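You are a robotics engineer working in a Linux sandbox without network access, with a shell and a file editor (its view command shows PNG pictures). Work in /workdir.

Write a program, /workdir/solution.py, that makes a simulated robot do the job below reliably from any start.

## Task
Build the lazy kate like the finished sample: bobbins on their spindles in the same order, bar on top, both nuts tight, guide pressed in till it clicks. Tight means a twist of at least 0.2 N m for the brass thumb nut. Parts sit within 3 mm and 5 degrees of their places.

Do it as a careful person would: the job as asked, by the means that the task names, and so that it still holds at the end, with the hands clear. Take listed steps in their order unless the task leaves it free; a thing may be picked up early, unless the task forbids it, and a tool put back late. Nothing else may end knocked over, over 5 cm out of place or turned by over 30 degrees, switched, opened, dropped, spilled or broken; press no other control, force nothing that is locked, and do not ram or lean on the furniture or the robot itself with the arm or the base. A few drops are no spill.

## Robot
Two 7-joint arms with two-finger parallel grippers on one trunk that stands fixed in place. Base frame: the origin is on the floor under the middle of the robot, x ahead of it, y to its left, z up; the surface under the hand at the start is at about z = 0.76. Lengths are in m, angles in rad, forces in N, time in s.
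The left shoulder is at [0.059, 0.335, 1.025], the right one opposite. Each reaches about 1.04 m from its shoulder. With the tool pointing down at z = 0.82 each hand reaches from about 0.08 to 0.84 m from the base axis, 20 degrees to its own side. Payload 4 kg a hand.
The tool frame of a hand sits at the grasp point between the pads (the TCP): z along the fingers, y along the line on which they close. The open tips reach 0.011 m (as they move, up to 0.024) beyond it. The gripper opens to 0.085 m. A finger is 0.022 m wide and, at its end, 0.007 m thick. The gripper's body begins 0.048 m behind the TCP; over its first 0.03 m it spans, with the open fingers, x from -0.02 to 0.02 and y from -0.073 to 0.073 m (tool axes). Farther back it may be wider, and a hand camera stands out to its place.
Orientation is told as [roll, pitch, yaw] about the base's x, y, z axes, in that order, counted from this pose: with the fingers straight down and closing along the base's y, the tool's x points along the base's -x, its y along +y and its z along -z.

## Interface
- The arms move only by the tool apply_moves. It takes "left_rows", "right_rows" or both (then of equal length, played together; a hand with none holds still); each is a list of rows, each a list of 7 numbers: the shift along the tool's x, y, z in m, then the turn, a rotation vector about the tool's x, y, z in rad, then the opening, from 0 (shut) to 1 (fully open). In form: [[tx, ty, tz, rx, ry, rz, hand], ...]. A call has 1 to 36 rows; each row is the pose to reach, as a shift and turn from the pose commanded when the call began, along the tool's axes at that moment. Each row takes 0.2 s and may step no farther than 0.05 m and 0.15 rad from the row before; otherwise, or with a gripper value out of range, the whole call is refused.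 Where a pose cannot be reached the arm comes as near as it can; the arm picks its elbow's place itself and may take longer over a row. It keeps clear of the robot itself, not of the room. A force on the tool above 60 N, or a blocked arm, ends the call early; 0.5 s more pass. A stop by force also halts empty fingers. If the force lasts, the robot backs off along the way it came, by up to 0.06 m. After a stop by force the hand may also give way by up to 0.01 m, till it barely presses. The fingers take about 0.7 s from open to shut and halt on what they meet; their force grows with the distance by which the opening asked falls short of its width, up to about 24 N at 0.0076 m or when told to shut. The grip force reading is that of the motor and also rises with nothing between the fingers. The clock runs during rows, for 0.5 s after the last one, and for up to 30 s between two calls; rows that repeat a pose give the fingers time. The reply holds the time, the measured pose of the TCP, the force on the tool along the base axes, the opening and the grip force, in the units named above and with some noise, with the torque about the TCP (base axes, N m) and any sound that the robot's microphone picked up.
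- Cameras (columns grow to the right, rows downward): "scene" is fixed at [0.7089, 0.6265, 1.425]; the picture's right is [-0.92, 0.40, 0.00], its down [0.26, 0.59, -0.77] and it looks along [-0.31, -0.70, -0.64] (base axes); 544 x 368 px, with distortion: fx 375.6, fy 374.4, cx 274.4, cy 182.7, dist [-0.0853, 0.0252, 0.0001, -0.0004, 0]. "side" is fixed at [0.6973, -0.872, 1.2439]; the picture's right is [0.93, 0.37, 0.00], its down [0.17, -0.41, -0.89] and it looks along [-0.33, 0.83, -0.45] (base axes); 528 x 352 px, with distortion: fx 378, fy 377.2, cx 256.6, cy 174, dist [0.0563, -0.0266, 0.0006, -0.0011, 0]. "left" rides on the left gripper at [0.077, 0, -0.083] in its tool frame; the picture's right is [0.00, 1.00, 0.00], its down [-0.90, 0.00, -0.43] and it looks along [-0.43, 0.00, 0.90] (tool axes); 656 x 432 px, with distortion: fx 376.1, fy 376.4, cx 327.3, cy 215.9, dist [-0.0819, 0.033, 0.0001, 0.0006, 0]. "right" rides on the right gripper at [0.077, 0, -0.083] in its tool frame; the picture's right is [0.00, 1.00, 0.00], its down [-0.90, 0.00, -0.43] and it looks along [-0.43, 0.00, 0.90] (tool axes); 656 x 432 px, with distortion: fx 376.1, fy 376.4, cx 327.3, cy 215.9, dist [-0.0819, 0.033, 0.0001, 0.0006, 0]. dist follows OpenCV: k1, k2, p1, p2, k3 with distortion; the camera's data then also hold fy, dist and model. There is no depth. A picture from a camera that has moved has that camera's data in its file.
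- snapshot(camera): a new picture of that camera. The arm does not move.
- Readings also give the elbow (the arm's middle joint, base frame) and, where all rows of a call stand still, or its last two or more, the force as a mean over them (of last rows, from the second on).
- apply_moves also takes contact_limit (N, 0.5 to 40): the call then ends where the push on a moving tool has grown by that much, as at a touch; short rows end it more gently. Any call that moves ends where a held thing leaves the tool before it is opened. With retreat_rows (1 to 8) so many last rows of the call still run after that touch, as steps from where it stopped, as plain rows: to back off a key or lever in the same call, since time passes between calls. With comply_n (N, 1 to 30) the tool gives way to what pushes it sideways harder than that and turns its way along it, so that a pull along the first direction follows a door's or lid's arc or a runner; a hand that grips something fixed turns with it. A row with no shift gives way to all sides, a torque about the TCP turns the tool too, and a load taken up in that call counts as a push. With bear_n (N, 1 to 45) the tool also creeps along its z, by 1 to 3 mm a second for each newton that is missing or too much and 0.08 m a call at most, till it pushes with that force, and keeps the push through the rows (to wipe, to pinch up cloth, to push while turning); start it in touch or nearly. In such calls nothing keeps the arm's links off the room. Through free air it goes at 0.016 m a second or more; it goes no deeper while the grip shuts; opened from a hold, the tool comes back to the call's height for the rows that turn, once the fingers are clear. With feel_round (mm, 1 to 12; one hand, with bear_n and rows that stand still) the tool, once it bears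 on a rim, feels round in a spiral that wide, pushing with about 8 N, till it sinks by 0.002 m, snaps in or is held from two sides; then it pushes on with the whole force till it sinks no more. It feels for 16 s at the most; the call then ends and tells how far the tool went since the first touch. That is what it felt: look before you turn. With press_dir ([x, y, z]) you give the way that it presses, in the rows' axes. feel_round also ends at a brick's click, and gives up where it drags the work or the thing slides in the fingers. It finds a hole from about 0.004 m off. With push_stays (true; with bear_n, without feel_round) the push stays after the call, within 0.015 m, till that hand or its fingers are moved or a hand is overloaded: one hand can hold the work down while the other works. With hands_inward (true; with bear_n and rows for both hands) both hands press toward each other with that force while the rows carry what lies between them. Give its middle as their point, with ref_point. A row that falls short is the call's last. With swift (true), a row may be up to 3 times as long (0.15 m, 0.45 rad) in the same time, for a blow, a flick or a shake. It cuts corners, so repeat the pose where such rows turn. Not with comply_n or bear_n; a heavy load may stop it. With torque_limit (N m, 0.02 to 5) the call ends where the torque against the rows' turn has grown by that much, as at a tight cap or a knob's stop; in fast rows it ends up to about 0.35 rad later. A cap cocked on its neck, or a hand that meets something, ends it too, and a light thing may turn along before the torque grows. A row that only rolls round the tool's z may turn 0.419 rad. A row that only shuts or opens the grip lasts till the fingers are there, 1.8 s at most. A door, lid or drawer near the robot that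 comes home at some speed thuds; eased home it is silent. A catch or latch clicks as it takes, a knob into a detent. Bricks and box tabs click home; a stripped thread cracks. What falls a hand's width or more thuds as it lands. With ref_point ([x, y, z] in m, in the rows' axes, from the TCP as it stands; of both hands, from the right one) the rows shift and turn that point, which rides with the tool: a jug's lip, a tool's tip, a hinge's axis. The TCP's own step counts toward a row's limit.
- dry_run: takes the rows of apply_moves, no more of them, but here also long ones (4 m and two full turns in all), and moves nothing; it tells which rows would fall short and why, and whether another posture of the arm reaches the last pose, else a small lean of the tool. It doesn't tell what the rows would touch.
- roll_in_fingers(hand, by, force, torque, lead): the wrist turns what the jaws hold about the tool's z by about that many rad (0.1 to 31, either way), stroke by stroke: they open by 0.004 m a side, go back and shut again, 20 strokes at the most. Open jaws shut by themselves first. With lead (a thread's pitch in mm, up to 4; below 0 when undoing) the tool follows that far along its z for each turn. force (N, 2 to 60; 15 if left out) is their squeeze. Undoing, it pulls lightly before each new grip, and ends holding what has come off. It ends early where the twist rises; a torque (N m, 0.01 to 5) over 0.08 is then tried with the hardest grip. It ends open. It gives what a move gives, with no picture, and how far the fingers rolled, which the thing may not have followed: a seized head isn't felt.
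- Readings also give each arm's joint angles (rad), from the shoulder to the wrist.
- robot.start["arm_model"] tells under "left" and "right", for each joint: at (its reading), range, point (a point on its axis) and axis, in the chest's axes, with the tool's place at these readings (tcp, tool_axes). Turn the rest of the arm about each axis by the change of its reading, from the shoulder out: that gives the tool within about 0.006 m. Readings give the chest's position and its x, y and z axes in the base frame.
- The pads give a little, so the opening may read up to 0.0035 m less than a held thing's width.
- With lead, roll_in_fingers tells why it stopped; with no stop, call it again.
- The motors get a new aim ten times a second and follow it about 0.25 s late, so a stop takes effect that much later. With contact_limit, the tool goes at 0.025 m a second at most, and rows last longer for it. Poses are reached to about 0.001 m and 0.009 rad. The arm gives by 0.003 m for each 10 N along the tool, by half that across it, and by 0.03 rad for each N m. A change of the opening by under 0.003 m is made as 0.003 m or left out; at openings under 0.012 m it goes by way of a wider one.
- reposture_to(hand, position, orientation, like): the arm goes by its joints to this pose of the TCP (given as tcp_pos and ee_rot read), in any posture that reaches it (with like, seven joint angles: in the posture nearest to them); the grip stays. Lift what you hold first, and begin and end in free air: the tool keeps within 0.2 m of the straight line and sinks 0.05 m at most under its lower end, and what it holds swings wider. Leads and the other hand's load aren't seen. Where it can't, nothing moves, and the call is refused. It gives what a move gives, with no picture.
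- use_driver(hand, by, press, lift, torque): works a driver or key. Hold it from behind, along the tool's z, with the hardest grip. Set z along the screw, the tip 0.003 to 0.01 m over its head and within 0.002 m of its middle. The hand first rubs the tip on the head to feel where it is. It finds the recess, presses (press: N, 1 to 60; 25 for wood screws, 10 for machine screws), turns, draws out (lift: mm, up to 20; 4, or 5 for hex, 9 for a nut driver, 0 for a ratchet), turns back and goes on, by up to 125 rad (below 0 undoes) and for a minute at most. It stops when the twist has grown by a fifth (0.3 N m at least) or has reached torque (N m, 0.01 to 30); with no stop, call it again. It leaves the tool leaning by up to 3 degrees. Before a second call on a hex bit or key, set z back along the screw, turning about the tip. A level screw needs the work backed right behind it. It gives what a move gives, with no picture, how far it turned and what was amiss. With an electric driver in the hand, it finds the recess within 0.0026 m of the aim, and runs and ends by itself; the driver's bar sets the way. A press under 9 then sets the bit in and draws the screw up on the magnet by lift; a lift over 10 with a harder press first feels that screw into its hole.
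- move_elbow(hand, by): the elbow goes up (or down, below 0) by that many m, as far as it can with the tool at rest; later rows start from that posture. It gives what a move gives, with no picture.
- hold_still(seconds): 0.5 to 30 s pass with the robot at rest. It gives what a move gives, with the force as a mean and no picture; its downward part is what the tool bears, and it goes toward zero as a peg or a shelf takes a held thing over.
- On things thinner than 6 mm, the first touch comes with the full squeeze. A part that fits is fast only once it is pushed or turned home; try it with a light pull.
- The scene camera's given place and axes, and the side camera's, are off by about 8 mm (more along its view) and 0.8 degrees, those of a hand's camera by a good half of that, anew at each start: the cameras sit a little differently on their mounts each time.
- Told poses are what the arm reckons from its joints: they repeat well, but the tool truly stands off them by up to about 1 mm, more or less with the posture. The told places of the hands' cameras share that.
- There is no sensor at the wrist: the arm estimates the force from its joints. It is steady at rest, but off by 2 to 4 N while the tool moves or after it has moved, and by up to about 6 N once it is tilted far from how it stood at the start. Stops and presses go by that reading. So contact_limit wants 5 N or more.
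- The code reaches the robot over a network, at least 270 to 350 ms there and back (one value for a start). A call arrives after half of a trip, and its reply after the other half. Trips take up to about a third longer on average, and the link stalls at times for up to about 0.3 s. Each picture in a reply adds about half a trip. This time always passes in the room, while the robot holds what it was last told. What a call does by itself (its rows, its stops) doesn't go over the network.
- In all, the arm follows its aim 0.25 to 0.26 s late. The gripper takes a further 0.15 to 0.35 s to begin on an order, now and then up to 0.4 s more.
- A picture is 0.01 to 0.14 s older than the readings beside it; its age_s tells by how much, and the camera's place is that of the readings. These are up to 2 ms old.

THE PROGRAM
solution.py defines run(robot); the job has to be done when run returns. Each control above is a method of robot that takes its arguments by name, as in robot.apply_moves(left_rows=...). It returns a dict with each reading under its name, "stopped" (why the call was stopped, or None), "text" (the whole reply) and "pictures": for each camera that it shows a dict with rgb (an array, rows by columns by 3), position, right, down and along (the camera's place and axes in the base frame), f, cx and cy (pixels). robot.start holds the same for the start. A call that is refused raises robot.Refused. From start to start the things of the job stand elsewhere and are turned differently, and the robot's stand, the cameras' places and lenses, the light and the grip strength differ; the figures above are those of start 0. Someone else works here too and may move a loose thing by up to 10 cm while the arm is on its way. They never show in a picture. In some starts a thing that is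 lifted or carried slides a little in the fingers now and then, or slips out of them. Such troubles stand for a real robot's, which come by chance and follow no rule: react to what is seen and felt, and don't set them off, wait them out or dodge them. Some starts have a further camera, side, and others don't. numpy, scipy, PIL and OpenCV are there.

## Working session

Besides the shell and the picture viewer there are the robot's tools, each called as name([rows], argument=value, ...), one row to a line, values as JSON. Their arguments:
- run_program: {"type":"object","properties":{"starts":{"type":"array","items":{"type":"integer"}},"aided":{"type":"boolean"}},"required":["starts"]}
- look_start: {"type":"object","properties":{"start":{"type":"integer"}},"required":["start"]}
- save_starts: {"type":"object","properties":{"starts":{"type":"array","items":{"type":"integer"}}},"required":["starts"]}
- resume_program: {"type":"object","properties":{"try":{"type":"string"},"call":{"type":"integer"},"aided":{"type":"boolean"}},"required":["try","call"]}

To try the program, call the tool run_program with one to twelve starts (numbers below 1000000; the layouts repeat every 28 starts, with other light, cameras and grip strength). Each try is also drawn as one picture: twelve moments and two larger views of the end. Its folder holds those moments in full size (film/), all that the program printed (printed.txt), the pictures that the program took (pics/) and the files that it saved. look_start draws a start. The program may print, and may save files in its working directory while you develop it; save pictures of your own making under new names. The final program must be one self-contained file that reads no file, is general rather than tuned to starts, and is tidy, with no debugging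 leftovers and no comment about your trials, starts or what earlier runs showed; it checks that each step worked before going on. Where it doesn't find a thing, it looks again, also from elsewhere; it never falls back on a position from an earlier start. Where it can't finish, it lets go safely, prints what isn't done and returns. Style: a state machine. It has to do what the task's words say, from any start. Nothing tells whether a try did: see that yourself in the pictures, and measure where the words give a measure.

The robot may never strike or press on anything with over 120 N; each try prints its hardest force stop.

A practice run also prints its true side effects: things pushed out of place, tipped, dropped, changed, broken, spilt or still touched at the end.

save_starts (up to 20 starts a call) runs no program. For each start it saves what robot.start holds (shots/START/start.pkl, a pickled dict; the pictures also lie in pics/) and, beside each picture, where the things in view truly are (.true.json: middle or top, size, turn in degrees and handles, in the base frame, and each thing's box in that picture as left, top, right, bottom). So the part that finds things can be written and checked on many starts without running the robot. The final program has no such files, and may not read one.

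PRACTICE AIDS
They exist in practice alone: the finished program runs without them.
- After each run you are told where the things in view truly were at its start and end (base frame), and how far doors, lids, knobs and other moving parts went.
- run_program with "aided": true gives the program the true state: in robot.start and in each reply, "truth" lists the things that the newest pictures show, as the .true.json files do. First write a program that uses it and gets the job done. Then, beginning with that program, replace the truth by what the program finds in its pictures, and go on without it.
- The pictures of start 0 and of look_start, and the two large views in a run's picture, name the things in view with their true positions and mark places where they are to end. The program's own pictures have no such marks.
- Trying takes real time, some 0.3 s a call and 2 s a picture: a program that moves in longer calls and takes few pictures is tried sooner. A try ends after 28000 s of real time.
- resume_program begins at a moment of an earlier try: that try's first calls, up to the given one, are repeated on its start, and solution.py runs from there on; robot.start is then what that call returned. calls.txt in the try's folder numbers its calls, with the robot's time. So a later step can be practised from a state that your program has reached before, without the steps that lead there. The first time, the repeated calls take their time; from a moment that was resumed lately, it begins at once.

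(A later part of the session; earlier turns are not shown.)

```bash
cd /workdir; cat dev/p1_core.py dev/p2_shapes.py
```

```text
"""Builds the lazy kate: spindles, bobbins, top bar, thumb nuts and thread guide."""
import contextlib
import functools
import heapq
import itertools
from collections import namedtuple

import cv2
import numpy as np
from scipy.spatial.transform import Rotation, Slerp

# ---------------------------------------------------------------- dimensions (m)

TABLE = 0.760
BOARD = 0.0295
POST, STUD = 0.1075, 0.1345
PITCH, STUD_SPAN, GUIDE_AHEAD = 0.068, 0.115, 0.058
STAND, TABLE_AHEAD = 0.032, 0.235
NUT_TRAVEL, THREAD_ANGLE = 0.006, 6 * 2 * np.pi

FULL_OPENING = 0.085
UPPER_ARM, FOREARM, WRIST_TO_TCP = 0.4207, 0.3145, 0.3095
CAMERA_PLACE, CAMERA_PITCH = np.array([0.077, 0.0, -0.083]), 0.445

UP = np.array([0.0, 0.0, 1.0])

Pose = namedtuple("Pose", "p R")
HERE = Pose(np.zeros(3), np.eye(3))


class StepFailed(Exception):
    """A step did not have the effect that it should have."""


# ---------------------------------------------------------------- geometry

def norm(v):
    return np.linalg.norm(v, axis=-1)


def unit(v):
    return v / np.maximum(norm(v), 1e-12)[..., None]


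def wrap(angle):
    return (angle + np.pi) % (2 * np.pi) - np.pi


def turn(vector):
    return Rotation.from_rotvec(vector).as_matrix()


def turn_of(R):
    return Rotation.from_matrix(R).as_rotvec()


def heading(angle):
    return np.array([np.cos(angle), np.sin(angle), 0.0])


def bearing(v):
    return float(np.arctan2(v[1], v[0]))


def at_height(p, z):
    return np.array([p[0], p[1], z])


def is_upright(pose):
    return abs(pose.R[2, 2]) > 0.7


def to_world(pose, points):
    return pose.p + np.asarray(points) @ pose.R.T


def to_local(pose, points):
    return (points - pose.p) @ pose.R


def compose(a, b):
    return Pose(to_world(a, b.p), a.R @ b.R)


def inverse(a):
    return Pose(-a.p @ a.R, a.R.T)


def shifted(pose, shift):
    return Pose(pose.p + shift, pose.R)


def nudged(pose, twist):
    return Pose(pose.p + twist[:3], turn(twist[3:]) @ pose.R)


def turned_about(pose, point, vector):
    R = turn(vector)
    return Pose(point + R @ (pose.p - point), R @ pose.R)


def turn_onto(a, b):
    """The least turn that takes one direction onto another."""
    return turn(unit(np.cross(a, b)) * np.arccos(np.clip(unit(a) @ unit(b), -1.0, 1.0)))


def jaw_axes(jaws, tilt):
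    """Tool axes with the jaws along that line and the fingers down, but by tilt towards the camera's side."""
    ahead = unit(np.cross(UP, jaws))
    up = np.cross(jaws, ahead)
    return np.column_stack([np.cos(tilt) * ahead + np.sin(tilt) * up, jaws, np.sin(tilt) * ahead - np.cos(tilt) * up])


def tool_axes(azimuth, tilt):
    return jaw_axes(np.cross(heading(azimuth), UP), tilt)


def drawn_up(tool, distance):
    """The tool pose raised as steeply as it can be without moving along the jaws."""
    return shifted(tool, distance * unit(UP - tool.R[2, 1] * tool.R[:, 1]))


def between(a, b, step, angle_step):
    """Poses after a up to b, evenly spaced."""
    w = turn_of(b.R @ a.R.T)
    n = max(1, int(np.ceil(max(norm(b.p - a.p) / step, norm(w) / angle_step))))
    return [Pose(a.p + (b.p - a.p) * k / n, turn(w * k / n) @ a.R) for k in range(1, n + 1)]


def along_route(route, step, angle_step):
    return [pose for a, b in zip(route, route[1:]) for pose in between(a, b, step, angle_step)]


# ---------------------------------------------------------------- shapes

CLOTH, DARK, PINE, BEECH = (70, 78, 100), (60, 35, 20), (240, 212, 160), (220, 188, 130)
BROWN, CREAM, BRASS, WHITE = (175, 115, 80), (245, 232, 210), (215, 180, 70), (235, 232, 228)
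STEEL, DULL_BRASS, GLOSSY, SHADED = (170, 165, 160), (145, 110, 40), (320, 295, 240), (160, 125, 75)
UNKNOWN = (np.nan, np.nan, np.nan)


class Solid:
    """A box, or a cylinder along z, in the axes of the thing that it belongs to."""

    def __init__(self, low, high, colour, is_round):
        self.centre, self.half = np.add(high, low) / 2, np.abs(np.subtract(high, low)) / 2
        self.colour, self.is_round = np.array(colour, float), is_round

    def moved(self, shift):
        return Solid(self.centre - self.half + shift, self.centre + self.half + shift, self.colour, self.is_round)

    def distance(self, points):
        q = np.abs(points - self.centre)
        if self.is_round:
            q = np.stack([np.hypot(q[..., 0], q[..., 1]), q[..., 2]], -1) - self.half[1:]
        else:
            q = q - self.half
        return norm(np.maximum(q, 0.0)) + np.minimum(q.max(-1), 0.0)

    def entry(self, origin, rays):
        """How far each ray (a column) runs before it enters; inf where it misses."""
        o = origin - self.centre
        with np.errstate(all="ignore"):
            a, b = (-self.half - o)[:, None] / rays, (self.half - o)[:, None] / rays
            near, far = np.minimum(a, b), np.maximum(a, b)
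            if self.is_round:
                across = rays[0] ** 2 + rays[1] ** 2
                middle = -(o[:2] @ rays[:2]) / across
                span = np.sqrt(middle ** 2 - (o[:2] @ o[:2] - self.half[0] ** 2) / across)
                near[0], far[0] = middle - span, middle + span
            near, far = near.max(0), far.min(0)
            return np.where((near <= far) & (near > 0), near, np.inf)

    def edges(self, eye, spacing):
        """Points and directions on every line that may show as an outline from the eye."""
        def line(middle, axis):
            n = int(np.clip(2 * self.half[axis] / spacing, 1, 24))
            along = np.eye(3)[axis]
            return middle + np.outer((2 * np.arange(n) + 1 - n) / n * self.half[axis], along), np.tile(along, (n, 1))

        if self.is_round:
            r, offset = self.half[0], eye - self.centre
            angles = np.linspace(0, 2 * np.pi, int(np.clip(2 * np.pi * r / spacing, 16, 48)), endpoint=False)
            ring = np.stack([np.cos(angles), np.sin(angles), 0 * angles], 1)
            ends = (-1, 1) if self.half[2] > 1e-4 else (0,)
            lines = [(r * ring + end * self.half[2] * UP, np.cross(UP, ring)) for end in ends]
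            if norm(offset[:2]) > r and len(ends) > 1:
                graze = np.arccos(r / norm(offset[:2]))
                lines += [line(r * heading(bearing(offset) + side * graze), 2) for side in (-1, 1)]
        elif self.half[2] > 1e-4:
            lines = [line(self.half * np.roll([0, a, b], axis), axis)
                     for axis in range(3) for a in (-1, 1) for b in (-1, 1)]
        else:
            lines = [line(self.half * np.eye(3)[1 - axis] * side, axis) for axis in range(2) for side in (-1, 1)]
        return np.vstack([p for p, _ in lines]) + self.centre, np.vstack([d for _, d in lines])

    def surface(self, spacing):
        ticks = [np.linspace(-1, 1, int(np.ceil(2 * h / spacing)) + 1) for h in self.half]
        grid = np.stack(np.meshgrid(*ticks), -1).reshape(-1, 3)
        grid = grid[np.abs(grid).max(1) == 1]
        if self.is_round:
            grid[:, :2] = unit(grid[:, :2]) * np.abs(grid[:, :2]).max(1, keepdims=True)
        return self.centre + grid * self.half


def block(x, y, z, colour=UNKNOWN):
    return Solid(*zip(x, y, z), colour, False)


def slab(x, y, thickness, colour):
    """A board whose top alone has a known colour, as its sides may lie in any shade."""
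    return [block(x, y, (-1e-4, 0.0), colour), block(x, y, (-thickness, -1e-4))]


def rod(radius, z, colour=UNKNOWN, x=0.0, y=0.0):
    return Solid((x - radius, y - radius, z[0]), (x + radius, y + radius, z[1]), colour, True)


def hole(radius, z, x=0.0, y=0.0):
    return rod(radius, (z - 5e-5, z + 5e-5), DARK, x, y)


SLOTS = (-PITCH, 0.0, PITCH)
STUDS = (-STUD_SPAN, STUD_SPAN)
STAND_SLOTS = (-0.075, -0.025, 0.025, 0.075)
FRAME = [*slab((-0.078, 0.035), (-0.13, 0.13), 0.025, PINE), *[rod(0.0091, (0.0, POST), BEECH, y=y) for y in STUDS]]
SHAPES = {
    "base": [*FRAME, *[rod(0.003, (POST, STUD), STEEL, y=y) for y in STUDS],
             *[hole(0.0048, 0.0, y=y) for y in SLOTS], hole(0.0048, 0.0, x=-GUIDE_AHEAD)],
    "sample": [*FRAME, rod(0.0095, (0.0, 0.04), WHITE, x=-GUIDE_AHEAD),
               block((-0.013, 0.013), (-0.13, 0.13), (POST, POST + 0.014), BROWN),
               *[rod(0.0135, (POST + 0.014, POST + 0.03), BRASS, y=y) for y in STUDS],
               block((0.0, 0.025), (-0.075, 0.075), (POST + 0.014, 0.16)),
               *[rod(0.026, (0.0, 0.098), y=y) for y in SLOTS]],
    "stand": slab((-0.025, 0.025), (-0.095, 0.095), STAND, BROWN),
    "spindle": [rod(0.005, (-0.0715, 0.03), BEECH), rod(0.005, (0.03, 0.0715), PINE), rod(0.003, (-0.074, 0.074), BEECH)],
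    "bobbin": [rod(0.026, (0.04, 0.049), CREAM), rod(0.026, (-0.049, -0.04), CREAM),
               rod(0.024, (-0.04, 0.04)), hole(0.006, 0.049), hole(0.006, -0.049)],
    "bar": [block((-0.013, 0.013), (-0.13, 0.13), (-0.007, 0.007), BROWN),
            *[hole(0.006, z, y=y) for y in SLOTS for z in (-0.007, 0.007)],
            *[hole(0.0038, z, y=y) for y in STUDS for z in (-0.007, 0.007)]],
    "nut": [rod(0.0133, (0.0078, 0.008), BRASS), rod(0.0133, (-0.0038, 0.0078), DULL_BRASS),
            rod(0.0133, (-0.004, -0.0038), BRASS), rod(0.008, (-0.0078, -0.004), DULL_BRASS),
            rod(0.008, (-0.008, -0.0078), BRASS), hole(0.003, 0.008), hole(0.003, -0.008)],
    "guide": [rod(0.0095, (0.013, 0.028), WHITE), rod(0.0095, (-0.012, 0.001), WHITE),
              rod(0.006, (0.003, 0.01), WHITE), rod(0.0085, (0.001, 0.003)), rod(0.0085, (0.01, 0.013)),
              rod(0.005, (-0.026, -0.012), BRASS), rod(0.003, (-0.028, -0.026), BRASS)],
}
HANGING_SPINDLE = [rod(0.005, (-0.0715, 0.02), SHADED), rod(0.005, (0.02, 0.074)), rod(0.003, (-0.074, 0.0), SHADED)]


def fallen_shape(kind, thread):
    """The part as it shows when it lies on its side, against the board too."""
    if kind == "bobbin":
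        return [rod(0.024, (-0.04, 0.04), thread), *SHAPES[kind][:2], *SHAPES[kind][3:]]
    if kind == "nut":
        return [rod(0.0133, (-0.004, 0.0078), BRASS), rod(0.008, (-0.008, -0.004), BRASS),
                rod(0.0133, (0.0078, 0.008), CLOTH)]
    return [rod(0.0047, (-0.073, 0.073), GLOSSY)] if kind == "spindle" else SHAPES[kind]


def finger_reach(width):
    """How far the fingertips stand beyond the TCP."""
    return 0.024 + 0.057 * (np.sqrt(1 - (width / 0.114 - 0.1) ** 2) - 0.995)


def gripper_shape(width):
    tip, gap = finger_reach(width), width / 2
    shape = [block((-0.02, 0.02), (-0.037, 0.037), (-0.105, -0.048)), rod(0.0375, (-0.14, -0.105)),
             rod(0.046, (-WRIST_TO_TCP, -0.14)), block((-0.055, -0.035), (-0.018, 0.018), (-0.125, -0.085)),
             block((0.062, 0.097), (-0.02, 0.02), (-0.125, -0.088)),
             block((0.04, 0.08), (-0.045, 0.045), (-0.165, -0.14))]
    for side in (-1, 1):
        shape += [block((-0.011, 0.011), (side * gap, side * (gap + 0.0075)), (tip - 0.02, tip)),
                  block((-0.011, 0.011), (side * gap, side * (gap + 0.0125)), (tip - 0.0375, tip - 0.02)),
                  block((-0.0135, 0.0135), (side * gap, side * (gap + 0.03)), (tip - 0.06, tip - 0.033)),
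                  block((-0.0195, 0.0195), (side * 0.012, side * (0.062 + width / 6)), (-0.09, -0.044))]
    return shape


class Thing:
    """Something with a shape and a place."""

    def __init__(self, kind, pose, solids=None):
        self.kind, self.pose = kind, pose
        self.solids = solids or SHAPES[kind]
        self.centres, halves = np.array([[solid.centre, solid.half] for solid in self.solids]).swapaxes(0, 1)
        self.radii, self.radius = norm(halves), norm(np.abs(self.centres) + halves).max()
        self.thread, self.room_wanted = None, 0.0

    def at(self, pose):
        return Thing(self.kind, pose, self.solids)

    def surface(self, spacing):
        return to_world(self.pose, np.vstack([solid.surface(spacing) for solid in self.solids]))

    def distance(self, points):
        local = to_local(self.pose, points)
        return np.min([s.distance(local) for s in self.solids], axis=0)


def lowest_point(thing):
    return thing.surface(0.01)[:, 2].min()


def first_hit(things, eye, rays):
    """For each ray the number of the solid that it meets first (-1 for none), and its colour."""
    depth, number, count = np.full(len(rays), np.inf), np.full(len(rays), -1), 0
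    for thing in things:
        origin, local = to_local(thing.pose, eye), thing.pose.R.T @ rays.T
        offsets = thing.centres - origin
        aside = norm(offsets) ** 2 - np.maximum((offsets @ local).max(1), 0.0) ** 2
        for i in np.flatnonzero(aside < thing.radii ** 2):
            entry = thing.solids[i].entry(origin, local)
            number[entry < depth] = count + i
            depth = np.minimum(depth, entry)
        count += len(thing.solids)
    return number, np.array([solid.colour for thing in things for solid in thing.solids] + [CLOTH])[number]
```

```bash
cd /workdir; cat dev/p3_vision.py dev/p4_arm.py
```

```text
# ---------------------------------------------------------------- pictures

Outline = namedtuple("Outline", "points outward contrast")
Match = namedtuple("Match", "view outline edge normal found")
Fit = namedtuple("Fit", "pose share witnesses points")
BLOOM = 0.8
WORK_AREA = ((0.36, 0.90), (-0.66, 0.72))
UPRIGHT, LYING, TURNED_OVER = (turn([0.0, angle, 0.0]) for angle in (0.0, np.pi / 2, np.pi))


def hue_part(difference, share):
    """A difference of colours less that share of its grey, which changes with glare and shade."""
    return difference - share * difference.mean(-1, keepdims=True)


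def outline_of(thing, eye, others, pixel):
    """The thing's colour edges as they show from the eye; pixel is the angle that one pixel spans."""
    spacing = 3 * pixel * norm(thing.pose.p - eye)
    lines = {i: solid.edges(to_local(thing.pose, eye), spacing)
             for i, solid in enumerate(thing.solids) if np.isfinite(solid.colour[0])}
    owner = np.concatenate([np.full(len(points), i) for i, (points, _) in lines.items()])
    points, directions = (np.vstack(field) for field in zip(*lines.values()))
    rays = unit(to_world(thing.pose, points) - eye)
    across = unit(np.cross(rays, directions @ thing.pose.R.T))
    number, colour = first_hit([thing, *others], eye, np.vstack([rays - 0.6 * pixel * across,
                                                                 rays + 0.6 * pixel * across]))
    mine, colour = number.reshape(2, -1) == owner, colour.reshape(2, -1, 3)
    sign = np.where(mine[0], 1.0, -1.0)[:, None]
    difference = sign * (colour[0] - colour[1])
    keep = (mine[0] != mine[1]) & (np.nan_to_num(norm(hue_part(difference, 0.7))) > 40)
    return Outline(points[keep], (sign * across)[keep], difference[keep])


class View:
    """One picture of a hand camera, freed of distortion."""

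    def __init__(self, picture, mount_error, gripper):
        self.K = np.array([[picture["f"], 0, picture["cx"]], [0, picture["fy"], picture["cy"]], [0, 0, 1.0]])
        self.rgb = cv2.undistort(np.asarray(picture["rgb"]), self.K, np.array(picture["dist"], float))
        self.rgb = self.rgb.astype(np.float32)
        u, _, vt = np.linalg.svd(np.column_stack([picture["right"], picture["down"], picture["along"]]))
        self.told = Pose(np.array(picture["position"], float), u @ vt)
        self.mount_error, self.gripper = mount_error, gripper
        self.pixel, self.slack = 1 / self.K[0, 0], 0.001

    @property
    def camera(self):
        return compose(self.told, Pose(self.mount_error[:3], turn(self.mount_error[3:])))

    def project(self, points):
        q = to_local(self.camera, points) @ self.K.T
        return q[..., :2] / np.maximum(q[..., 2:], 1e-6)

    def contains(self, uv, margin=2):
        return ((uv >= margin) & (uv < np.array(self.rgb.shape[1::-1]) - 1 - margin)).all(-1)

    def sample(self, uv):
        uv = np.clip(uv, -9, 9999).astype(np.float32)
        return cv2.remap(self.rgb, uv[..., 0], uv[..., 1], cv2.INTER_LINEAR, borderMode=cv2.BORDER_REPLICATE)

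    def uncovered(self):
        """Where the picture is not filled by the hand's own fingers."""
        mask = np.ones(self.rgb.shape[:2], np.uint8)
        for solid in self.gripper.solids:
            points = to_world(self.gripper.pose, solid.surface(0.01))
            points = points[to_local(self.camera, points)[:, 2] > 0.02]
            if len(points) > 2:
                cv2.fillConvexPoly(mask, cv2.convexHull(self.project(points).astype(np.int32)), 0)
        return cv2.erode(mask, np.ones((15, 15), np.uint8), borderValue=0)

    def outline(self, thing, others):
        outline = outline_of(thing, self.camera.p, [self.gripper, *others], self.pixel)
        seen = self.contains(self.project(to_world(thing.pose, outline.points)))
        return Outline(*[field[seen] for field in outline])

    def find_edges(self, pose, outline, reach):
        """Searches across the outline for the nearest strong edges of the right contrast."""
        uv = self.project(to_world(pose, outline.points))
        normal = unit((outline.outward @ self.camera.R)[:, :2])
        steps = np.arange(-reach - 1.0, reach + 1.1, 0.5)
        along = np.array([-1.5, 0.0, 1.5])[:, None, None, None] * (normal[:, ::-1] * [1, -1])[:, None]
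        grid = (uv[:, None] + steps[:, None] * normal[:, None] + along).reshape(-1, len(steps), 2)
        weights = np.stack([unit(hue_part(outline.contrast, 0.5)), 1.3 * unit(hue_part(outline.contrast, 1.0))], -1)
        level = self.sample(grid).reshape(3, len(uv), -1, 3) @ weights
        slopes = (level[:, :, :-2] - level[:, :, 2:]).max(-1)
        slope = slopes.mean(0)
        a, b, c = slope[:, :-2], slope[:, 1:-1], slope[:, 2:]
        offset = steps[2:-2] + 0.25 * (a - c) / np.minimum(a - 2 * b + c, -1e-6)
        straight = slopes.min(0)[:, 1:-1] > 0.45 * b
        merit = np.where((b >= a) & (b > c) & straight & (b > 7), b, 0) * np.exp(-(steps[2:-2] / (reach + 1)) ** 2)
        best = np.arange(len(uv)), merit.argmax(1)
        found = merit[best] > 0
        return Match(self, outline, uv + np.where(found, offset[best], 0)[:, None] * normal, normal, found)


def on_table(shift=0.02, yaw=0.2, height=0.0003, lean=0.001):
    """Spread of the six ways in which a thing at rest may be off its assumed place."""
    return np.diag([shift, shift, height, lean, lean, yaw])


def outlines(thing, views, others):
    """The views that show the thing, each with its outline."""
    shown = []
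    for view in views:
        offset = to_local(view.camera, thing.pose.p)
        if offset[2] > 0.02 and view.contains(view.project(thing.pose.p), -thing.radius / view.pixel / norm(offset)):
            shown.append((view, view.outline(thing, others)))
    return [(view, outline) for view, outline in shown if len(outline.points) >= 8]


def match(thing, views, others, reach):
    return [view.find_edges(thing.pose, outline, reach) for view, outline in outlines(thing, views, others)]


def misfit(pose, m):
    """Pixels by which the outline misses each found edge, their change with the thing's pose, and the bright side."""
    points, normal, camera = to_world(pose, m.outline.points[m.found]), m.normal[m.found], m.view.camera
    q = to_local(camera, points)
    slope = np.column_stack([normal, -(normal * q[:, :2]).sum(1) / q[:, 2]]) / (m.view.pixel * q[:, 2:]) @ camera.R.T
    return (((m.view.project(points) - m.edge[m.found]) * normal).sum(1),
            np.hstack([slope, np.cross(points - pose.p, slope)]), np.sign(m.outline.contrast[m.found].sum(1)))


def improve(x, misses, scale):
    """A few robust Gauss-Newton steps on the misfits of some views, in each of which bright things may bloom."""
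    for _ in range(5):
        stiffness, pull = np.eye(len(x)), -x
        for miss, change, bright in misses(x):
            weight = 1 / (1 + (miss / scale) ** 2) ** 2 / (0.1 + len(miss) / 200)
            bloom = weight * bright / np.sqrt(weight.sum() + BLOOM ** -2)
            weighted = change.T * weight - np.outer(change.T @ bloom, bloom)
            stiffness, pull = stiffness + weighted @ change, pull - weighted @ miss
        x = x + np.linalg.solve(stiffness, pull)
    return x


def judge(pose, matches, misfits):
    """The share of the outline that is borne out, where views that bear out little count less."""
    good = np.array([(np.abs(miss) < 1.2).sum() for miss, _, _ in misfits])
    points = np.array([len(m.found) for m in matches])
    witness = good > 0.45 * points
    weight = np.where(witness | (len(matches) < 3), 1.0, 0.5)
    return Fit(pose, weight @ good / max(30, weight @ points), int(witness.sum()), points.sum())


def fit(thing, views, others, freedom, reaches=(6, 4, 3, 2)):
    """Moves the thing's outline onto the pictures' edges, along the columns of freedom and by each view's slack."""
    shown = outlines(thing, views, others)
    common = np.hstack([freedom, np.zeros((6, 3 * len(shown)))])
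    ways = {view: common.copy() for view, _ in shown}
    for i, view in enumerate(ways if len(shown) > 1 else ()):
        ways[view][:3, 6 + 3 * i:9 + 3 * i] = view.slack * np.eye(3)

    def place(x, way=common):
        return nudged(thing.pose, way @ x)

    def misses(x):
        for m in matches:
            miss, change, bright = misfit(place(x, ways[m.view]), m)
            yield miss, change @ ways[m.view], bright

    x = drawn_at = np.zeros(common.shape[1])
    for reach in reaches:
        if norm(common @ (x - drawn_at) * [1, 1, 1, 0.1, 0.1, 0.1]) > 0.003:
            shown, drawn_at = outlines(thing.at(place(x)), ways, others), x
        matches = [view.find_edges(place(x, ways[view]), outline, reach) for view, outline in shown]
        if sum(m.found.sum() for m in matches) < 8:
            return Fit(thing.pose, 0.0, 0, sum(len(m.found) for m in matches))
        x = improve(x, misses, 0.6 * reach)
    return judge(place(x), matches, misses(x))


def edge_field(views, plane, colour, known):
    """For each point of a level plane, the direction in which the views agree that the colour sets in."""
    eye = plane.mean((0, 1)) + 9 * UP
    below = [thing for thing in known if lowest_point(thing) < plane[0, 0, 2]]
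    backdrop = first_hit(below, eye, unit(plane.reshape(-1, 3) - eye))[1].reshape(plane.shape).astype(np.float32)
    is_plain = norm(cv2.blur(backdrop, (5, 5)) - backdrop) < 1
    weights = np.where(is_plain[..., None], unit(hue_part(colour - backdrop, 0.5)), 0.0).astype(np.float32)
    field, looks = np.zeros((*plane.shape[:2], 2), np.float32), np.zeros(plane.shape[:2], np.float32)
    for view in views:
        uv = view.project(plane).astype(np.float32)
        seen = cv2.remap(view.uncovered, uv, None, cv2.INTER_NEAREST)
        flat = cv2.GaussianBlur(cv2.remap(cv2.blur(view.rgb, (2, 2)), uv, None, cv2.INTER_LINEAR), (0, 0), 0.8)
        slope = np.einsum("aijc,ijc->ija", np.gradient(flat, axis=(0, 1)), weights)
        field += slope / (norm(slope)[..., None] + 6) * seen[..., None]
        looks += seen
    return field / (looks[..., None] + 0.7)


def candidates(thing, levels, views, known, area, count):
    """Likely places of a thing that rests like this one, from its outline in the planes of those levels."""
    cell = 0.0035 if thing.radius > 0.09 else 0.002
    ground = np.stack(np.meshgrid(*[np.arange(low, high, cell) for low, high in area], [0.0], indexing="ij"), -1)[:, :, 0]
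    colour, half = thing.solids[0].colour, int(thing.radius / cell) + 2
    fields = [cv2.copyMakeBorder(edge_field(views, ground + level * UP, colour, known), *[half] * 4, cv2.BORDER_CONSTANT)
              for level in levels]

    floor = PINE if lowest_point(thing) > TABLE + 0.02 else CLOTH
    outline = outline_of(thing, thing.pose.p + 3 * UP, [Thing("floor", HERE, [rod(1.0, (0.0, 0.1), floor)])], 0.0003)
    points = outline.points @ thing.pose.R.T
    inward = -outline.outward * np.sign(outline.contrast @ hue_part(colour - floor, 0.5))[:, None]
    gaps = np.abs(thing.pose.p[2] + points[:, 2:] - levels)
    layer = np.where(gaps.min(1) < 0.011, gaps.argmin(1), -1)
    is_round = thing.solids[0].is_round and thing.pose.R[2, 2] ** 2 > 0.5
    span = np.pi if thing.kind in ("base", "sample", "guide", "nut") or len(levels) > 1 else np.pi / 2
    best, best_yaw = np.zeros(ground.shape[:2]), np.zeros(ground.shape[:2])
    for yaw in [0.0] if is_round else np.arange(-span, span, min(2.2 / half, 0.2)):
        R = turn(yaw * UP)[:2]
        patterns = np.zeros((len(levels) + 1, 2 * half + 1, 2 * half + 1, 2), np.float32)
        np.add.at(patterns, (layer, *np.round(R @ points.T / cell).astype(int) + half), inward @ R.T / sum(layer >= 0))
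        score = sum(cv2.matchTemplate(field, pattern, cv2.TM_CCORR) for field, pattern in zip(fields, patterns))
        best_yaw[score > best] = yaw
        best = np.maximum(best, score)
    peaks = np.argwhere((best == cv2.dilate(best, np.ones((9, 9), np.uint8))) & (best > 0.12))
    peaks = sorted(map(tuple, peaks), key=lambda peak: -best[peak])[:count]
    return [Pose(at_height(ground[peak], thing.pose.p[2]), turn(best_yaw[peak] * UP) @ thing.pose.R) for peak in peaks]


def fit_singly(base, views):
    """The base fitted in each view by itself, for cameras whose mounts are not known well."""
    return [fit(base, [view], [], on_table(height=0.008, lean=0.01), (14, 10, 7, 3, 2)) for view in views]


def calibrate(mount_error, base, views):
    """Finds how the camera sits on its mount from views of the base; gives the fit of the base."""
    spread, freedom = np.array([0.004, 0.004, 0.006, 0.008, 0.008, 0.008]), on_table(height=0.0007)

    def place(x):
        mount_error[:] = spread * x[:6]
        return nudged(base.pose, freedom @ x[6:])

    def misses(x):
        pose = place(x)
        for m in matches:
            miss, change, bright = misfit(pose, m)
            shift, spin = change[:, :3], change[:, 3:] + np.cross(pose.p - m.view.camera.p, change[:, :3])
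            by_mount = -np.hstack([shift @ m.view.told.R, spin @ m.view.told.R]) * spread
            yield miss, np.hstack([by_mount, change @ freedom]), bright

    matches = [m for view, found in zip(views, fit_singly(base, views)) if found.share > 0.6
               for m in match(base.at(found.pose), [view], [], 2)]
    if len(matches) < 2:
        return Fit(base.pose, 0.0, 0, 0)
    x = improve(np.append(mount_error / spread, np.zeros(6)), misses, 30.0)
    for scale, reach in ((3.0, 5), (2.0, 3), (1.2, 2), (0.8, 2)):
        x = improve(x, misses, scale)
        matches = match(base.at(place(x)), views, [], reach)
    return judge(place(x), matches, misses(x))


def thread_colour(pose, views, others):
    """The colour of the thread of a bobbin that stands or lies there."""
    bobbin, samples = Thing("bobbin", pose), []
    for view in views:
        aims = to_world(pose, bobbin.solids[2].surface(0.008) * [0.7, 0.7, 0.8])
        number, _ = first_hit([bobbin, view.gripper, *others], view.camera.p, unit(aims - view.camera.p))
        uv = view.project(aims)
        uv = uv[(number == 2) & view.contains(uv)]
        if len(uv):
            samples.append(view.sample(uv[None])[0])
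    if sum(map(len, samples)) < 15:
        return None
    colours = np.vstack(samples)
    return np.median(200 * unit(colours), axis=0)


# ---------------------------------------------------------------- arms

NEAREST, FARTHEST = 0.28, 0.727
READY_JOINTS = [-0.3, -0.08, 0.1, 1.86, -0.2, 0.96, 0.55]
READINGS_ZERO = np.diag([-1.0, 1.0, -1.0])


class FellShort(StepFailed):
    """The arm could not follow."""


class Arm:
    """One arm: its readings, the pose last commanded, and moves in base coordinates."""

    def __init__(self, robot, name):
        self.robot, self.name = robot, name
        side = 1.0 if name == "left" else -1.0
        self.shoulder = np.array(robot.start["chest position"]) + [0.06, 0.335 * side, 0.0]
        self.ready = Pose(np.array([0.44, 0.45 * side, 1.10]), tool_axes(0.0, CAMERA_PITCH))
        self.side = side
        self.reading = robot.start
        self.aim, self.opening = self.pose, self.width
        self.mount_error = np.zeros(6)
        self.held = None
        self.heard = ""

    @property
    def pose(self):
        R = Rotation.from_euler("xyz", self.reading[self.name + "_ee_rot"]).as_matrix()
        return Pose(np.array(self.reading[self.name + "_tcp_pos"]), R @ READINGS_ZERO)

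    @property
    def width(self):
        return self.reading[self.name + "_gripper_width"]

    @property
    def force(self):
        return np.array(self.reading[self.name + "_contact_force"])

    @property
    def moment(self):
        return np.array(self.reading[self.name + "_moment"])

    @property
    def gripper(self):
        return Thing("gripper", self.pose, gripper_shape(self.width))

    @property
    def wrist(self):
        """The wrist with the room that the robot keeps round it."""
        return Thing("wrist", self.pose, [rod(0.08, (-WRIST_TO_TCP - 0.07, -0.1))])

    @property
    def load(self):
        return self.held.at(compose(self.pose, self.held.pose))

    @property
    def downward(self):
        return (-UP @ self.aim.R).tolist()

    def rows(self, poses):
        hand = float(np.clip(self.opening / FULL_OPENING, 0.0, 1.0))
        p, R = self.aim
        return [[*map(float, (q.p - p) @ R), *map(float, turn_of(R.T @ q.R)), hand] for q in poses]

    def play(self, poses, **options):
        """Runs one row for each pose; tells whether a touch or a twist stopped it."""
        for i in range(0, len(poses), 36):
            chunk = poses[i:i + 36]
            self.reading = self.robot.apply_moves(**{self.name + "_rows": self.rows(chunk)}, **options)
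            stopped, short = self.reading["stopped"], "out of reach" in self.reading["text"]
            self.heard += str(self.reading.get("heard", ""))
            self.aim = self.pose if stopped or short or "bear_n" in options else chunk[-1]
            if self.held and self.opening == 0 and ("left the tool" in str(stopped) or self.width < 0.004):
                kind, self.held = self.held.kind, None
                raise StepFailed(f"the {kind} slipped out of the fingers")
            if short and norm(self.pose.p - chunk[-1].p) + 0.1 * norm(turn_of(self.pose.R @ chunk[-1].R.T)) > 0.004:
                raise FellShort(f"the {self.name} hand fell short")
            if stopped and not options:
                raise StepFailed(f"the {self.name} hand met something")
            if stopped:
                return True
        return False

    def move(self, goal, step=0.03, **options):
        return self.play(between(self.aim, goal, step, 0.1), **options)

    def travel(self, poses):
        """Goes through free air, and there draws the tracked command to what is measured."""
        self.play([*poses, poses[-1]])
        error = np.append(self.pose.p - self.aim.p, turn_of(self.pose.R @ self.aim.R.T))
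        self.aim = nudged(self.aim, error * (0.5 if norm(error[:3]) < 0.002 else 1.0))

    def settle(self, goal, point):
        """Goes to the goal and corrects until the point, which rides with the tool, stands right."""
        for _ in range(4):
            self.travel(between(self.aim, goal, 0.01, 0.05))
            if norm((to_world(self.pose, to_local(goal, point)) - point)[:2]) < 0.0004:
                break

    def rise(self, height):
        """Goes up by that much, or as far as the arm can."""
        with contextlib.suppress(FellShort):
            self.travel(between(self.aim, self.within_reach(drawn_up(self.aim, height)), 0.012, 0.1))

    def bear_down(self, force, **options):
        self.play([self.aim] * 15, bear_n=force, press_dir=self.downward, **options)

    def grip(self, opening):
        self.opening = opening
        self.play([self.aim, self.aim])

    def reposture(self):
        """Goes by the joints to the ready pose and posture, if the robot finds a way."""
        angles = Rotation.from_matrix(self.ready.R @ READINGS_ZERO).as_euler("xyz")
        with contextlib.suppress(self.robot.Refused):
            self.reading = self.robot.reposture_to(hand=self.name, position=self.ready.p.tolist(),
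                                                   orientation=angles.tolist(), like=READY_JOINTS)
        self.aim = self.pose

    @property
    def is_contorted(self):
        return np.abs(np.subtract(self.reading[self.name + "_joint angles"], READY_JOINTS)).max() > 0.9

    def keep_elbow_up(self):
        if self.reading[self.name + "_elbow"][2] < 1.15 and norm(self.to_wrist(self.aim)) < 0.62:
            self.reading = self.robot.move_elbow(hand=self.name, by=0.2)

    def look(self):
        picture = self.robot.snapshot(camera=self.name)["pictures"][self.name]
        return View(picture, self.mount_error, self.gripper)

    def can_follow(self, poses):
        rows = self.rows(poses[::-(len(poses) // 36 + 1)][::-1])
        return "would fall short" not in self.robot.dry_run(**{self.name + "_rows": rows})["text"]

    def to_wrist(self, pose):
        return pose.p - WRIST_TO_TCP * pose.R[:, 2] - self.shoulder

    def wrist_angles(self, pose):
        """Bend of the wrist and twist of the hand for this pose, with the elbow straight up."""
        reach, line = norm(self.to_wrist(pose)), unit(self.to_wrist(pose))
        hinge = unit(np.cross(UP, line))
        cosine = (reach ** 2 + FOREARM ** 2 - UPPER_ARM ** 2) / (2 * reach * FOREARM)
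        forearm = turn(hinge * np.arccos(np.clip(cosine, -1.0, 1.0))) @ line
        y, z = pose.R[:, 1], pose.R[:, 2]
        carried = turn_onto(forearm, z) @ hinge
        return np.arccos(np.clip(forearm @ z, -1.0, 1.0)), np.arctan2(np.cross(carried, -y) @ z, -carried @ y)

    def strain(self, pose):
        """How awkward the pose is for this arm; inf where it is out of reach."""
        reach = norm(self.to_wrist(pose))
        if not NEAREST <= reach <= FARTHEST:
            return np.inf
        bend, twist = self.wrist_angles(pose)
        if bend > 1.85 or abs(twist) > 2.6:
            return np.inf
        near_trunk = max(0.0, 0.4 - reach) + max(0.0, 0.3 - norm((self.shoulder + self.to_wrist(pose))[:2]))
        return 0.12 * twist ** 2 + 15 * max(0.0, reach - 0.67) + 100 * max(0.0, reach - 0.71) + 12 * near_trunk

    def within_reach(self, pose, margin=0.0):
        """The pose, shifted level towards or away from the shoulder as far as that is needed."""
        wrist = self.to_wrist(pose)
        level = np.sqrt(max(np.clip(norm(wrist), NEAREST + margin, FARTHEST - margin) ** 2 - wrist[2] ** 2, 0.0))
        return shifted(pose, (level - norm(wrist[:2])) * heading(bearing(wrist)))


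def view_pose(target, azimuth, tilt, distance, lead=0.17):
    """Tool pose whose camera has the target at that distance, by the angle lead above its axis."""
    R, slope = tool_axes(azimuth, tilt), tilt - CAMERA_PITCH + lead
    sight = np.sin(slope) * heading(azimuth) - np.cos(slope) * UP
    return Pose(target - distance * sight - R @ CAMERA_PLACE, R)
```

```bash
cd /workdir; cat dev/p5_plan.py
```

```text
# ---------------------------------------------------------------- planning

Plan = namedtuple("Plan", "arm part part_pose opening grasp goal purpose")
GRIP_WIDTH = {"spindle": 0.010, "bobbin": 0.052, "bar": 0.026, "nut": 0.0265, "guide": 0.019}
PINCHES = {"spindle": (0.044, 0.02, 0.062, 0.0), "bobbin": (0.027, 0.0), "nut": (0.002,),
           "guide": (0.014, 0.022, -0.009)}
SHALLOW, DEEP = 0.005, 0.018
ENTRY = {"spindle": 0.020, "bobbin": 0.128, "bar": 0.027, "nut": 0.007, "guide": 0.016}
HOVER = 0.007
APPROACH, DRAG = 0.07, 0.045
STROKE_STEP = 0.14
ALL_ROUND = np.arange(-np.pi, np.pi, np.pi / 12)
CELL, CORNER = 0.004, np.array([0.0, -1.0])


@functools.lru_cache(maxsize=64)
def gripper_points(width):
    shape = gripper_shape(width)
    return np.vstack([solid.surface(0.014 if i < 6 else 0.007) for i, solid in enumerate(shape)])


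def clearance(points, poses, things, enough=0.04):
    """Least distance between the things and points that ride with each of the poses."""
    cloud = np.vstack([to_world(pose, points) for pose in poses])
    least = enough
    for thing in things:
        near = cloud[norm(cloud - thing.pose.p) < thing.radius + least]
        if len(near):
            least = min(least, thing.distance(near).min())
    return least


def crowding(gap):
    return np.inf if gap < 0.0005 else 2.5 * np.exp(-gap / 0.005)


def by_cost(options):
    return sorted(options, key=lambda option: option[0])


def ranked(options, complete):
    """Completes (cost, option) pairs that come cheapest first, which adds to their cost, and gives them in order."""
    done = []
    for cost, option in itertools.chain(options, [(np.inf, None)]):
        while done and done[0][0] < cost:
            yield done.pop(0)
        if cost == np.inf:
            return
        further_cost, completed = complete(option)
        done = by_cost([*done, (cost + further_cost, completed)])


def cheapest(options, further_cost):
    """Of (cost, option) pairs the one whose cost is least once its further cost is added."""
    return next(ranked(by_cost(options), lambda option: (further_cost(option), option)), (np.inf, None))


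def best_few(ranking, count=6):
    return (option for _, option in itertools.islice(ranking, count))


def long_axis(kind, pose):
    return pose.R[:, 1 if kind == "bar" else 2]


def grasp_styles(part):
    """Ways to take the part, with their costs: its pose as counted, the pinched point, how deep, and tool axes."""
    kind, pose = part.kind, part.pose
    ends = [pose] if kind in ("guide", "nut") else [pose, Pose(pose.p, pose.R @ TURNED_OVER)]
    pose = max(ends, key=lambda end: end.R[2, 2])
    if kind == "bar":
        lines = (pose.R[:, 0], -pose.R[:, 0]) if is_upright(pose) else ()
        for jaws, along, side, tilt in itertools.product(lines, (0.0, 0.034, 0.06, 0.09, 0.118), (1, -1),
                                                         (0.3, 0.55, 0.75, 0.95)):
            pinch = to_world(pose, [0.0, side * along, 0.0])
            yield 12 * along + 1.5 * (tilt - 0.3), (pose, pinch, SHALLOW, [jaw_axes(jaws, tilt)])
    elif is_upright(pose):
        depth, best_tilt = (SHALLOW, 0.35) if kind == "nut" else (DEEP, 0.5)
        for tilt in (0.2, 0.35, 0.5, 0.62, 0.78, 0.95):
            all_round = [tool_axes(azimuth, tilt) for azimuth in ALL_ROUND]
            yield 2.5 * abs(tilt - best_tilt), (pose, to_world(pose, PINCHES[kind][0] * UP), depth, all_round)
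    else:
        rolls = (0.0, 0.3, -0.3, 0.55, -0.55) if kind == "bobbin" else (0.0, 0.2, -0.2)
        for pose, sign, roll in itertools.product(ends, (1, -1), rolls):
            jaws = turn(roll * pose.R[:, 2]) @ unit(np.cross(sign * pose.R[:, 2], UP))
            depth = DEEP if kind == "bobbin" and roll == 0 else SHALLOW
            for height, tilt in itertools.product(PINCHES[kind], (-0.9, -0.7, -0.5, -0.3, 0.0, 0.3, 0.6, 0.9)):
                cost = 20 * abs(height - PINCHES[kind][0]) + abs(tilt + 0.5) + 3 * abs(roll)
                yield cost, (pose, to_world(pose, height * UP), depth, [jaw_axes(jaws, tilt)])


def grasp_pose(pinch, depth, R, width, floor):
    """Tool pose with the pinched point that deep between the pads, or less, to keep the fingertips off the floor."""
    tip = finger_reach(width)
    tool = Pose(pinch - R @ [-0.009 * R[2, 0] * (depth == SHALLOW), 0.0, tip - depth], R)
    lowest = tool.p[2] + tip * R[2, 2] - 0.011 * abs(R[2, 0]) - (width / 2 + 0.0075) * abs(R[2, 1])
    return drawn_up(tool, max(0.0, floor + min(0.003, 0.15 * width) - lowest) / norm(R[:2, 1]))


def seated_poses(kind, in_hand, seat):
    """(cost, tool pose) for each way that the held part may be turned on its seat; the bar may lean a little."""
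    if kind != "bar":
        return [(0.0, compose(turned_about(seat, seat.p, spin * UP), inverse(in_hand))) for spin in ALL_ROUND]
    underside = seat.p - 0.007 * UP
    return [(40 * abs(lean), turned_about(compose(turned_about(seat, seat.p, spin * UP), inverse(in_hand)),
                                          underside, lean * seat.R[:, 1]))
            for spin in (0.0, np.pi) for lean in (0.0, 0.025, -0.025, 0.05, -0.05, 0.075, -0.075)]


def release_opening(kind):
    return GRIP_WIDTH[kind] + (0.007 if kind == "bobbin" else 0.012)


def release_rise(kind, seated, things):
    """How far short of its seat the part is let go, for the fingers to stay clear, and their clearance."""
    points = gripper_points(release_opening(kind))
    gap = -1.0
    for rise in (0.0, 0.015, 0.03, 0.045) if kind == "bobbin" else (0.0,):
        gap = clearance(points, [shifted(seated, z * UP) for z in rise + np.arange(0, 0.08, 0.015)], things)
        if gap > 0.003:
            break
    return rise, gap


def plan_seating(arm, kind, in_hand, seat, things, present=None):
    """The cost and the best tool pose at the seat for a part held like this, with little turn from the present."""
    def first_cost(seated):
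        change = norm(turn_of(seated.R @ present.R.T)) if present else 0.0
        return arm.strain(seated) + arm.strain(shifted(seated, (ENTRY[kind] + HOVER) * UP)) + 0.5 * (change > 0.15)

    def further_cost(seated):
        rise, gap = release_rise(kind, seated, things)
        lowest = to_world(seated, gripper_points(release_opening(kind)))[:, 2].min() + rise
        return 30 * rise + crowding(gap) + (np.inf if lowest < TABLE + 0.001 else 0.0)

    return cheapest([(cost + first_cost(seated), seated) for cost, seated in seated_poses(kind, in_hand, seat)],
                    further_cost)


def plan_grasps(arms, part, others, most=np.inf):
    """Ways to take the part, as plans without a goal, with their costs, the easiest first."""
    def crowding_at(plan):
        points = gripper_points(plan.opening)
        if to_world(plan.grasp, points)[:, 2].min() < TABLE:
            return np.inf
        way = [drawn_up(plan.grasp, z) for z in np.linspace(0, APPROACH, 6)]
        return crowding(clearance(points, way, others) - part.room_wanted)

    def best_of(style):
        arm, part_pose, pinch, depth, tool_turns = style
        options = []
        for R in tool_turns:
            grasp = grasp_pose(pinch, depth, R, width, floor)
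            if (R[2, 1] ** 2 < 0.01) or to_local(grasp, pinch)[2] < finger_reach(width) - 0.002:
                strain = arm.strain(grasp) + arm.strain(drawn_up(grasp, APPROACH))
                options += [(strain + extra, Plan(arm, part, part_pose, width + margin, grasp, None, "seat"))
                            for margin, extra in ((0.02, 0.0), (0.009, 0.5))]
        return cheapest(options, crowding_at)

    floor, width = lowest_point(part), GRIP_WIDTH[part.kind]
    return ranked(by_cost((cost, (arm, *style)) for cost, style in grasp_styles(part) for arm in arms if cost < most),
                  best_of)


def plan_transfers(arms, part, seat, others, most=np.inf):
    """Ways to take the part from where it is to the seat, with their costs, the easiest first."""
    def with_seating(plan):
        cost, seated = plan_seating(plan.arm, part.kind, compose(inverse(plan.grasp), plan.part_pose), seat, others)
        return cost, plan._replace(goal=seated)

    return ranked(plan_grasps(arms, part, others, most), with_seating)


def resting_turns(plan):
    """Turns of the hand after which the part can be let go on the table."""
    kind, jaws = plan.part.kind, plan.grasp.R[:, 1]
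    level = turn_onto(jaws, jaws * [1, 1, 0])
    axis, jaws = level @ long_axis(kind, plan.part_pose), level @ jaws
    restings = {"bobbin": (0.0, 1.0, 0.5, -0.5), "nut": (0.0, 1.0, 0.5)}.get(kind, (0.0, 1.0))
    tips = wrap(np.arctan2(axis[2], axis @ np.cross(jaws, UP)) - np.pi * np.array(restings))
    return [turn(tip * jaws) @ level for tip in tips if abs(tip) < 1.8]


def plan_layings(arms, part, others, spots, edge):
    """Ways to set the part down on one of the spots, each in another pose, with their costs, the easiest first."""
    def with_room(option):
        plan, laid = option
        key = np.append(laid.p, 0.1 * long_axis(part.kind, laid))
        points, load = gripper_points(plan.opening), part.at(laid).surface(0.01)
        if any(norm(key - other) < 0.03 for other in taken) or load[:, 0].min() < edge + 0.025:
            return np.inf, None
        gap = min(clearance(points, [plan.goal], others), clearance(load, [HERE], others))
        if gap < 0.008:
            return np.inf, None
        taken.append(key)
        return crowding(gap - 0.005), option

    options, taken = [], []
    for cost, plan in itertools.islice(plan_grasps(arms, part, others), 16):
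        for R in resting_turns(plan):
            middle = (TABLE - lowest_point(part.at(Pose(np.zeros(3), R @ plan.part_pose.R)))) * UP
            tool = Pose(middle + R @ (plan.grasp.p - plan.part_pose.p), R @ plan.grasp.R)
            drop = max(0.0, TABLE + 0.001 - to_world(tool, gripper_points(plan.opening))[:, 2].min())
            for spin, spot in itertools.product(ALL_ROUND[::2], spots) if drop < 0.007 else ():
                place = Pose(at_height(spot, 0.0), turn(spin * UP))
                goal, laid = compose(place, shifted(tool, drop * UP)), compose(place, Pose(middle, R @ plan.part_pose.R))
                effort = 2 * norm(spot - part.pose.p) + 0.3 * abs(spin) + 100 * drop + 2 * (not is_upright(laid))
                options.append((cost + effort + plan.arm.strain(goal), (plan._replace(goal=goal, purpose="lay"), laid)))
    return ranked(by_cost(options), with_room)


def plan_detours(arms, part, seat, others, spots, edge):
    """Ways to set the part down such that it can be taken to the seat from there, the easiest first."""
    def with_onward(option):
        plan, laid = option
        return next(plan_transfers(arms, part.at(laid), seat, others, 0.7), (np.inf,))[0], plan

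    return ranked(itertools.islice(plan_layings(arms, part, others, spots, edge), 24), with_onward)


def touching(point, azimuth, tilt):
    """Tool pose with the lower edge of the shut fingertips on the point."""
    R = tool_axes(azimuth, tilt)
    return Pose(point - R @ [-0.011, 0.0, finger_reach(0.0)], R)


def plan_drags(arms, part, others, edge):
    """Ways to draw the part into the open with the shut fingertips on top of it, with their costs, the easiest first."""
    def with_room(plan):
        way = between(plan.grasp, plan.goal, 0.012, 1.0) + [drawn_up(plan.grasp, z) for z in (0.0, 0.02, 0.04, APPROACH)]
        return crowding(clearance(gripper_points(0.0), way, others)), plan

    load, axis, options = part.surface(0.005), long_axis(part.kind, part.pose), []
    top = load[load[:, 2] > load[:, 2].max() - 0.002].mean(0)
    fixed = [thing for thing in others if thing.kind != "nut"]
    for way in map(heading, ALL_ROUND):
        gaps = [clearance(load + share * DRAG * way, [HERE], fixed, 0.03) for share in (0.3, 0.6, 1.0)]
        if min(gaps) < -0.002 or load[:, 0].min() + DRAG * way[0] < edge + 0.03:
            continue
        along = abs(axis @ way)
        cost = 100 * (0.03 - gaps[-1]) + (10 * along if part.kind == "bar" else 1 - along)
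        for arm, azimuth, tilt in itertools.product(arms, ALL_ROUND, (0.1, 0.35, 0.6, 0.85)):
            start = touching(top + (-0.008 if part.kind == "nut" else 0.003) * way, azimuth, tilt)
            plan = Plan(arm, part, part.pose, 0.0, start, shifted(start, DRAG * way), "drag")
            options.append((cost + tilt + arm.strain(plan.grasp) + arm.strain(plan.goal), plan))
    return ranked(by_cost(options), with_room)


def plan_stroke(arm, nut, things):
    """The longest run of tool poses, clockwise round the nut, in which the hand can turn it."""
    points, floor = gripper_points(release_opening("nut")), lowest_point(nut)
    pinch, ahead, best = nut.pose.p + PINCHES["nut"][0] * UP, bearing(nut.pose.p - arm.shoulder), []
    for tilt in (0.25, 0.35, 0.45, 0.55):
        poses = [grasp_pose(pinch, SHALLOW, tool_axes(ahead + aside, tilt), GRIP_WIDTH["nut"], floor)
                 for aside in np.arange(1.4, -1.41, -STROKE_STEP)]
        free = [arm.strain(shifted(pose, 0.04 * UP)) < 1.0 and clearance(points, [pose], things) > 0.0015
                for pose in poses]
        for is_free, group in itertools.groupby(zip(free, poses), key=lambda pair: pair[0]):
            stroke = [pose for _, pose in group]
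            if is_free and len(stroke) > len(best) + 1:
                best = stroke
    return best


def by_way_of(arm, start, goal):
    """The two poses, with one between them where the hand would otherwise roll round the wrong way."""
    if abs(arm.wrist_angles(start)[1] - arm.wrist_angles(goal)[1]) < 2.4:
        return [start, goal]
    middle = (start.p + goal.p) / 2
    return [start, Pose(middle, tool_axes(bearing(middle - arm.shoulder), 0.6)), goal]


def cells(points):
    return tuple(np.moveaxis(np.clip((points[..., :2] - CORNER) / CELL, 0, 499).astype(int), -1, 0))


def relief(things):
    """Map of the heights that have to be cleared, with some room round each thing and more round the tippy guide."""
    heights = np.full((500, 500), TABLE, np.float32)
    for thing in things:
        points = thing.pose.p + (thing.surface(CELL) - thing.pose.p) * (2.0 if thing.kind == "guide" else 1.0)
        np.maximum.at(heights, cells(points), points[:, 2])
    return cv2.dilate(heights, cv2.getStructuringElement(cv2.MORPH_ELLIPSE, (7, 7))) + 0.012


def plan_carry(arm, goal, things, edge):
    """Poses that take the held part to the goal low over the table and away from its edge; none if there are none."""
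    start, heights, load = arm.aim, relief(things), arm.held.surface(0.007)
    keys = Rotation.from_matrix([pose.R for pose in by_way_of(arm, start, goal)])
    length = 1.25 * norm((goal.p - start.p)[:2]) + 0.03
    shares = np.linspace(0, 1, 3 + int(max(length / 0.016, (keys[1:] * keys[:-1].inv()).magnitude().sum() / 0.1)))
    turns = Slerp(np.linspace(0, 1, len(keys)), keys)(shares).as_matrix()
    cloud = np.vstack([load, gripper_points(round(arm.width, 3))[::2]]) @ turns.swapaxes(1, 2)
    hang = cloud[:, :len(load), 2].min(1)
    farthest = max(start.p[0], goal.p[0]) + 0.001
    options = []
    for via in [goal.p[:2], *itertools.product(np.arange(farthest, edge + 0.03, -0.03), np.arange(-0.6, 0.7, 0.04))]:
        corners = np.array([start.p[:2], via, goal.p[:2]])
        way = np.append(0.0, np.cumsum(norm(np.diff(corners, axis=0)) + 1e-6))
        if way[-1] < length + 0.05:
            track = np.column_stack([np.interp(shares * way[-1], way, corners[:, i]) for i in range(2)])
            needed = (heights[cells(track[:, None] + cloud[..., :2])] - cloud[..., 2]).max(1)
            z = np.maximum.accumulate(np.maximum(np.maximum(needed, np.append(needed[1:], 0.0)), start.p[2]))
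            risk = (0.02 + np.minimum(z + hang - TABLE, 0.12)) * np.interp(track[:, 0] - edge, (0.03, 0.12), (2.5, 1))
            places = np.column_stack([track, z])
            options.append((risk @ norm(np.diff([start.p, *places], axis=0)), list(map(Pose, places, turns))))
    poses = cheapest(options, lambda poses: 0.0005 * max(map(arm.strain, poses[::3])))[1]
    return along_route([start, poses[0], *poses, goal], 0.02, 0.12) if poses else []


def plan_route(arm, goal, things, opening):
    """Poses that lead up, across and down to the goal, as low as leaves room to spare; none if there is no way."""
    start = arm.aim
    points = gripper_points(round(opening, 3))
    if arm.held:
        points = np.vstack([points, arm.held.surface(0.007)])
    at_ends = min(clearance(points, [pose], things, 0.012) for pose in (start, goal)) - 0.002
    margin = np.clip(min(min(FARTHEST - reach, reach - NEAREST)
                         for reach in (norm(arm.to_wrist(pose)) for pose in (start, goal))), 0.0, 0.02)
    best = -np.inf, None
    for z in np.arange(max(start.p[2], goal.p[2]), 1.22, 0.02):
        tops = [arm.within_reach(Pose(at_height(pose.p, z), pose.R), margin) for pose in by_way_of(arm, start, goal)]
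        legs = [[arm.within_reach(pose, margin) for pose in along_route(leg, 0.016, 0.06)]
                for leg in ([start, tops[0]], tops, [tops[-1], goal])]
        spare = min(clearance(points, legs[1], things) - 0.022, clearance(points, legs[0] + legs[2], things) - at_ends)
        if spare > best[0]:
            best = spare, legs
        if spare >= 0:
            break
    return [pose for leg in best[1] for pose in leg[::-2][::-1]] if best[0] > -0.018 else []
```

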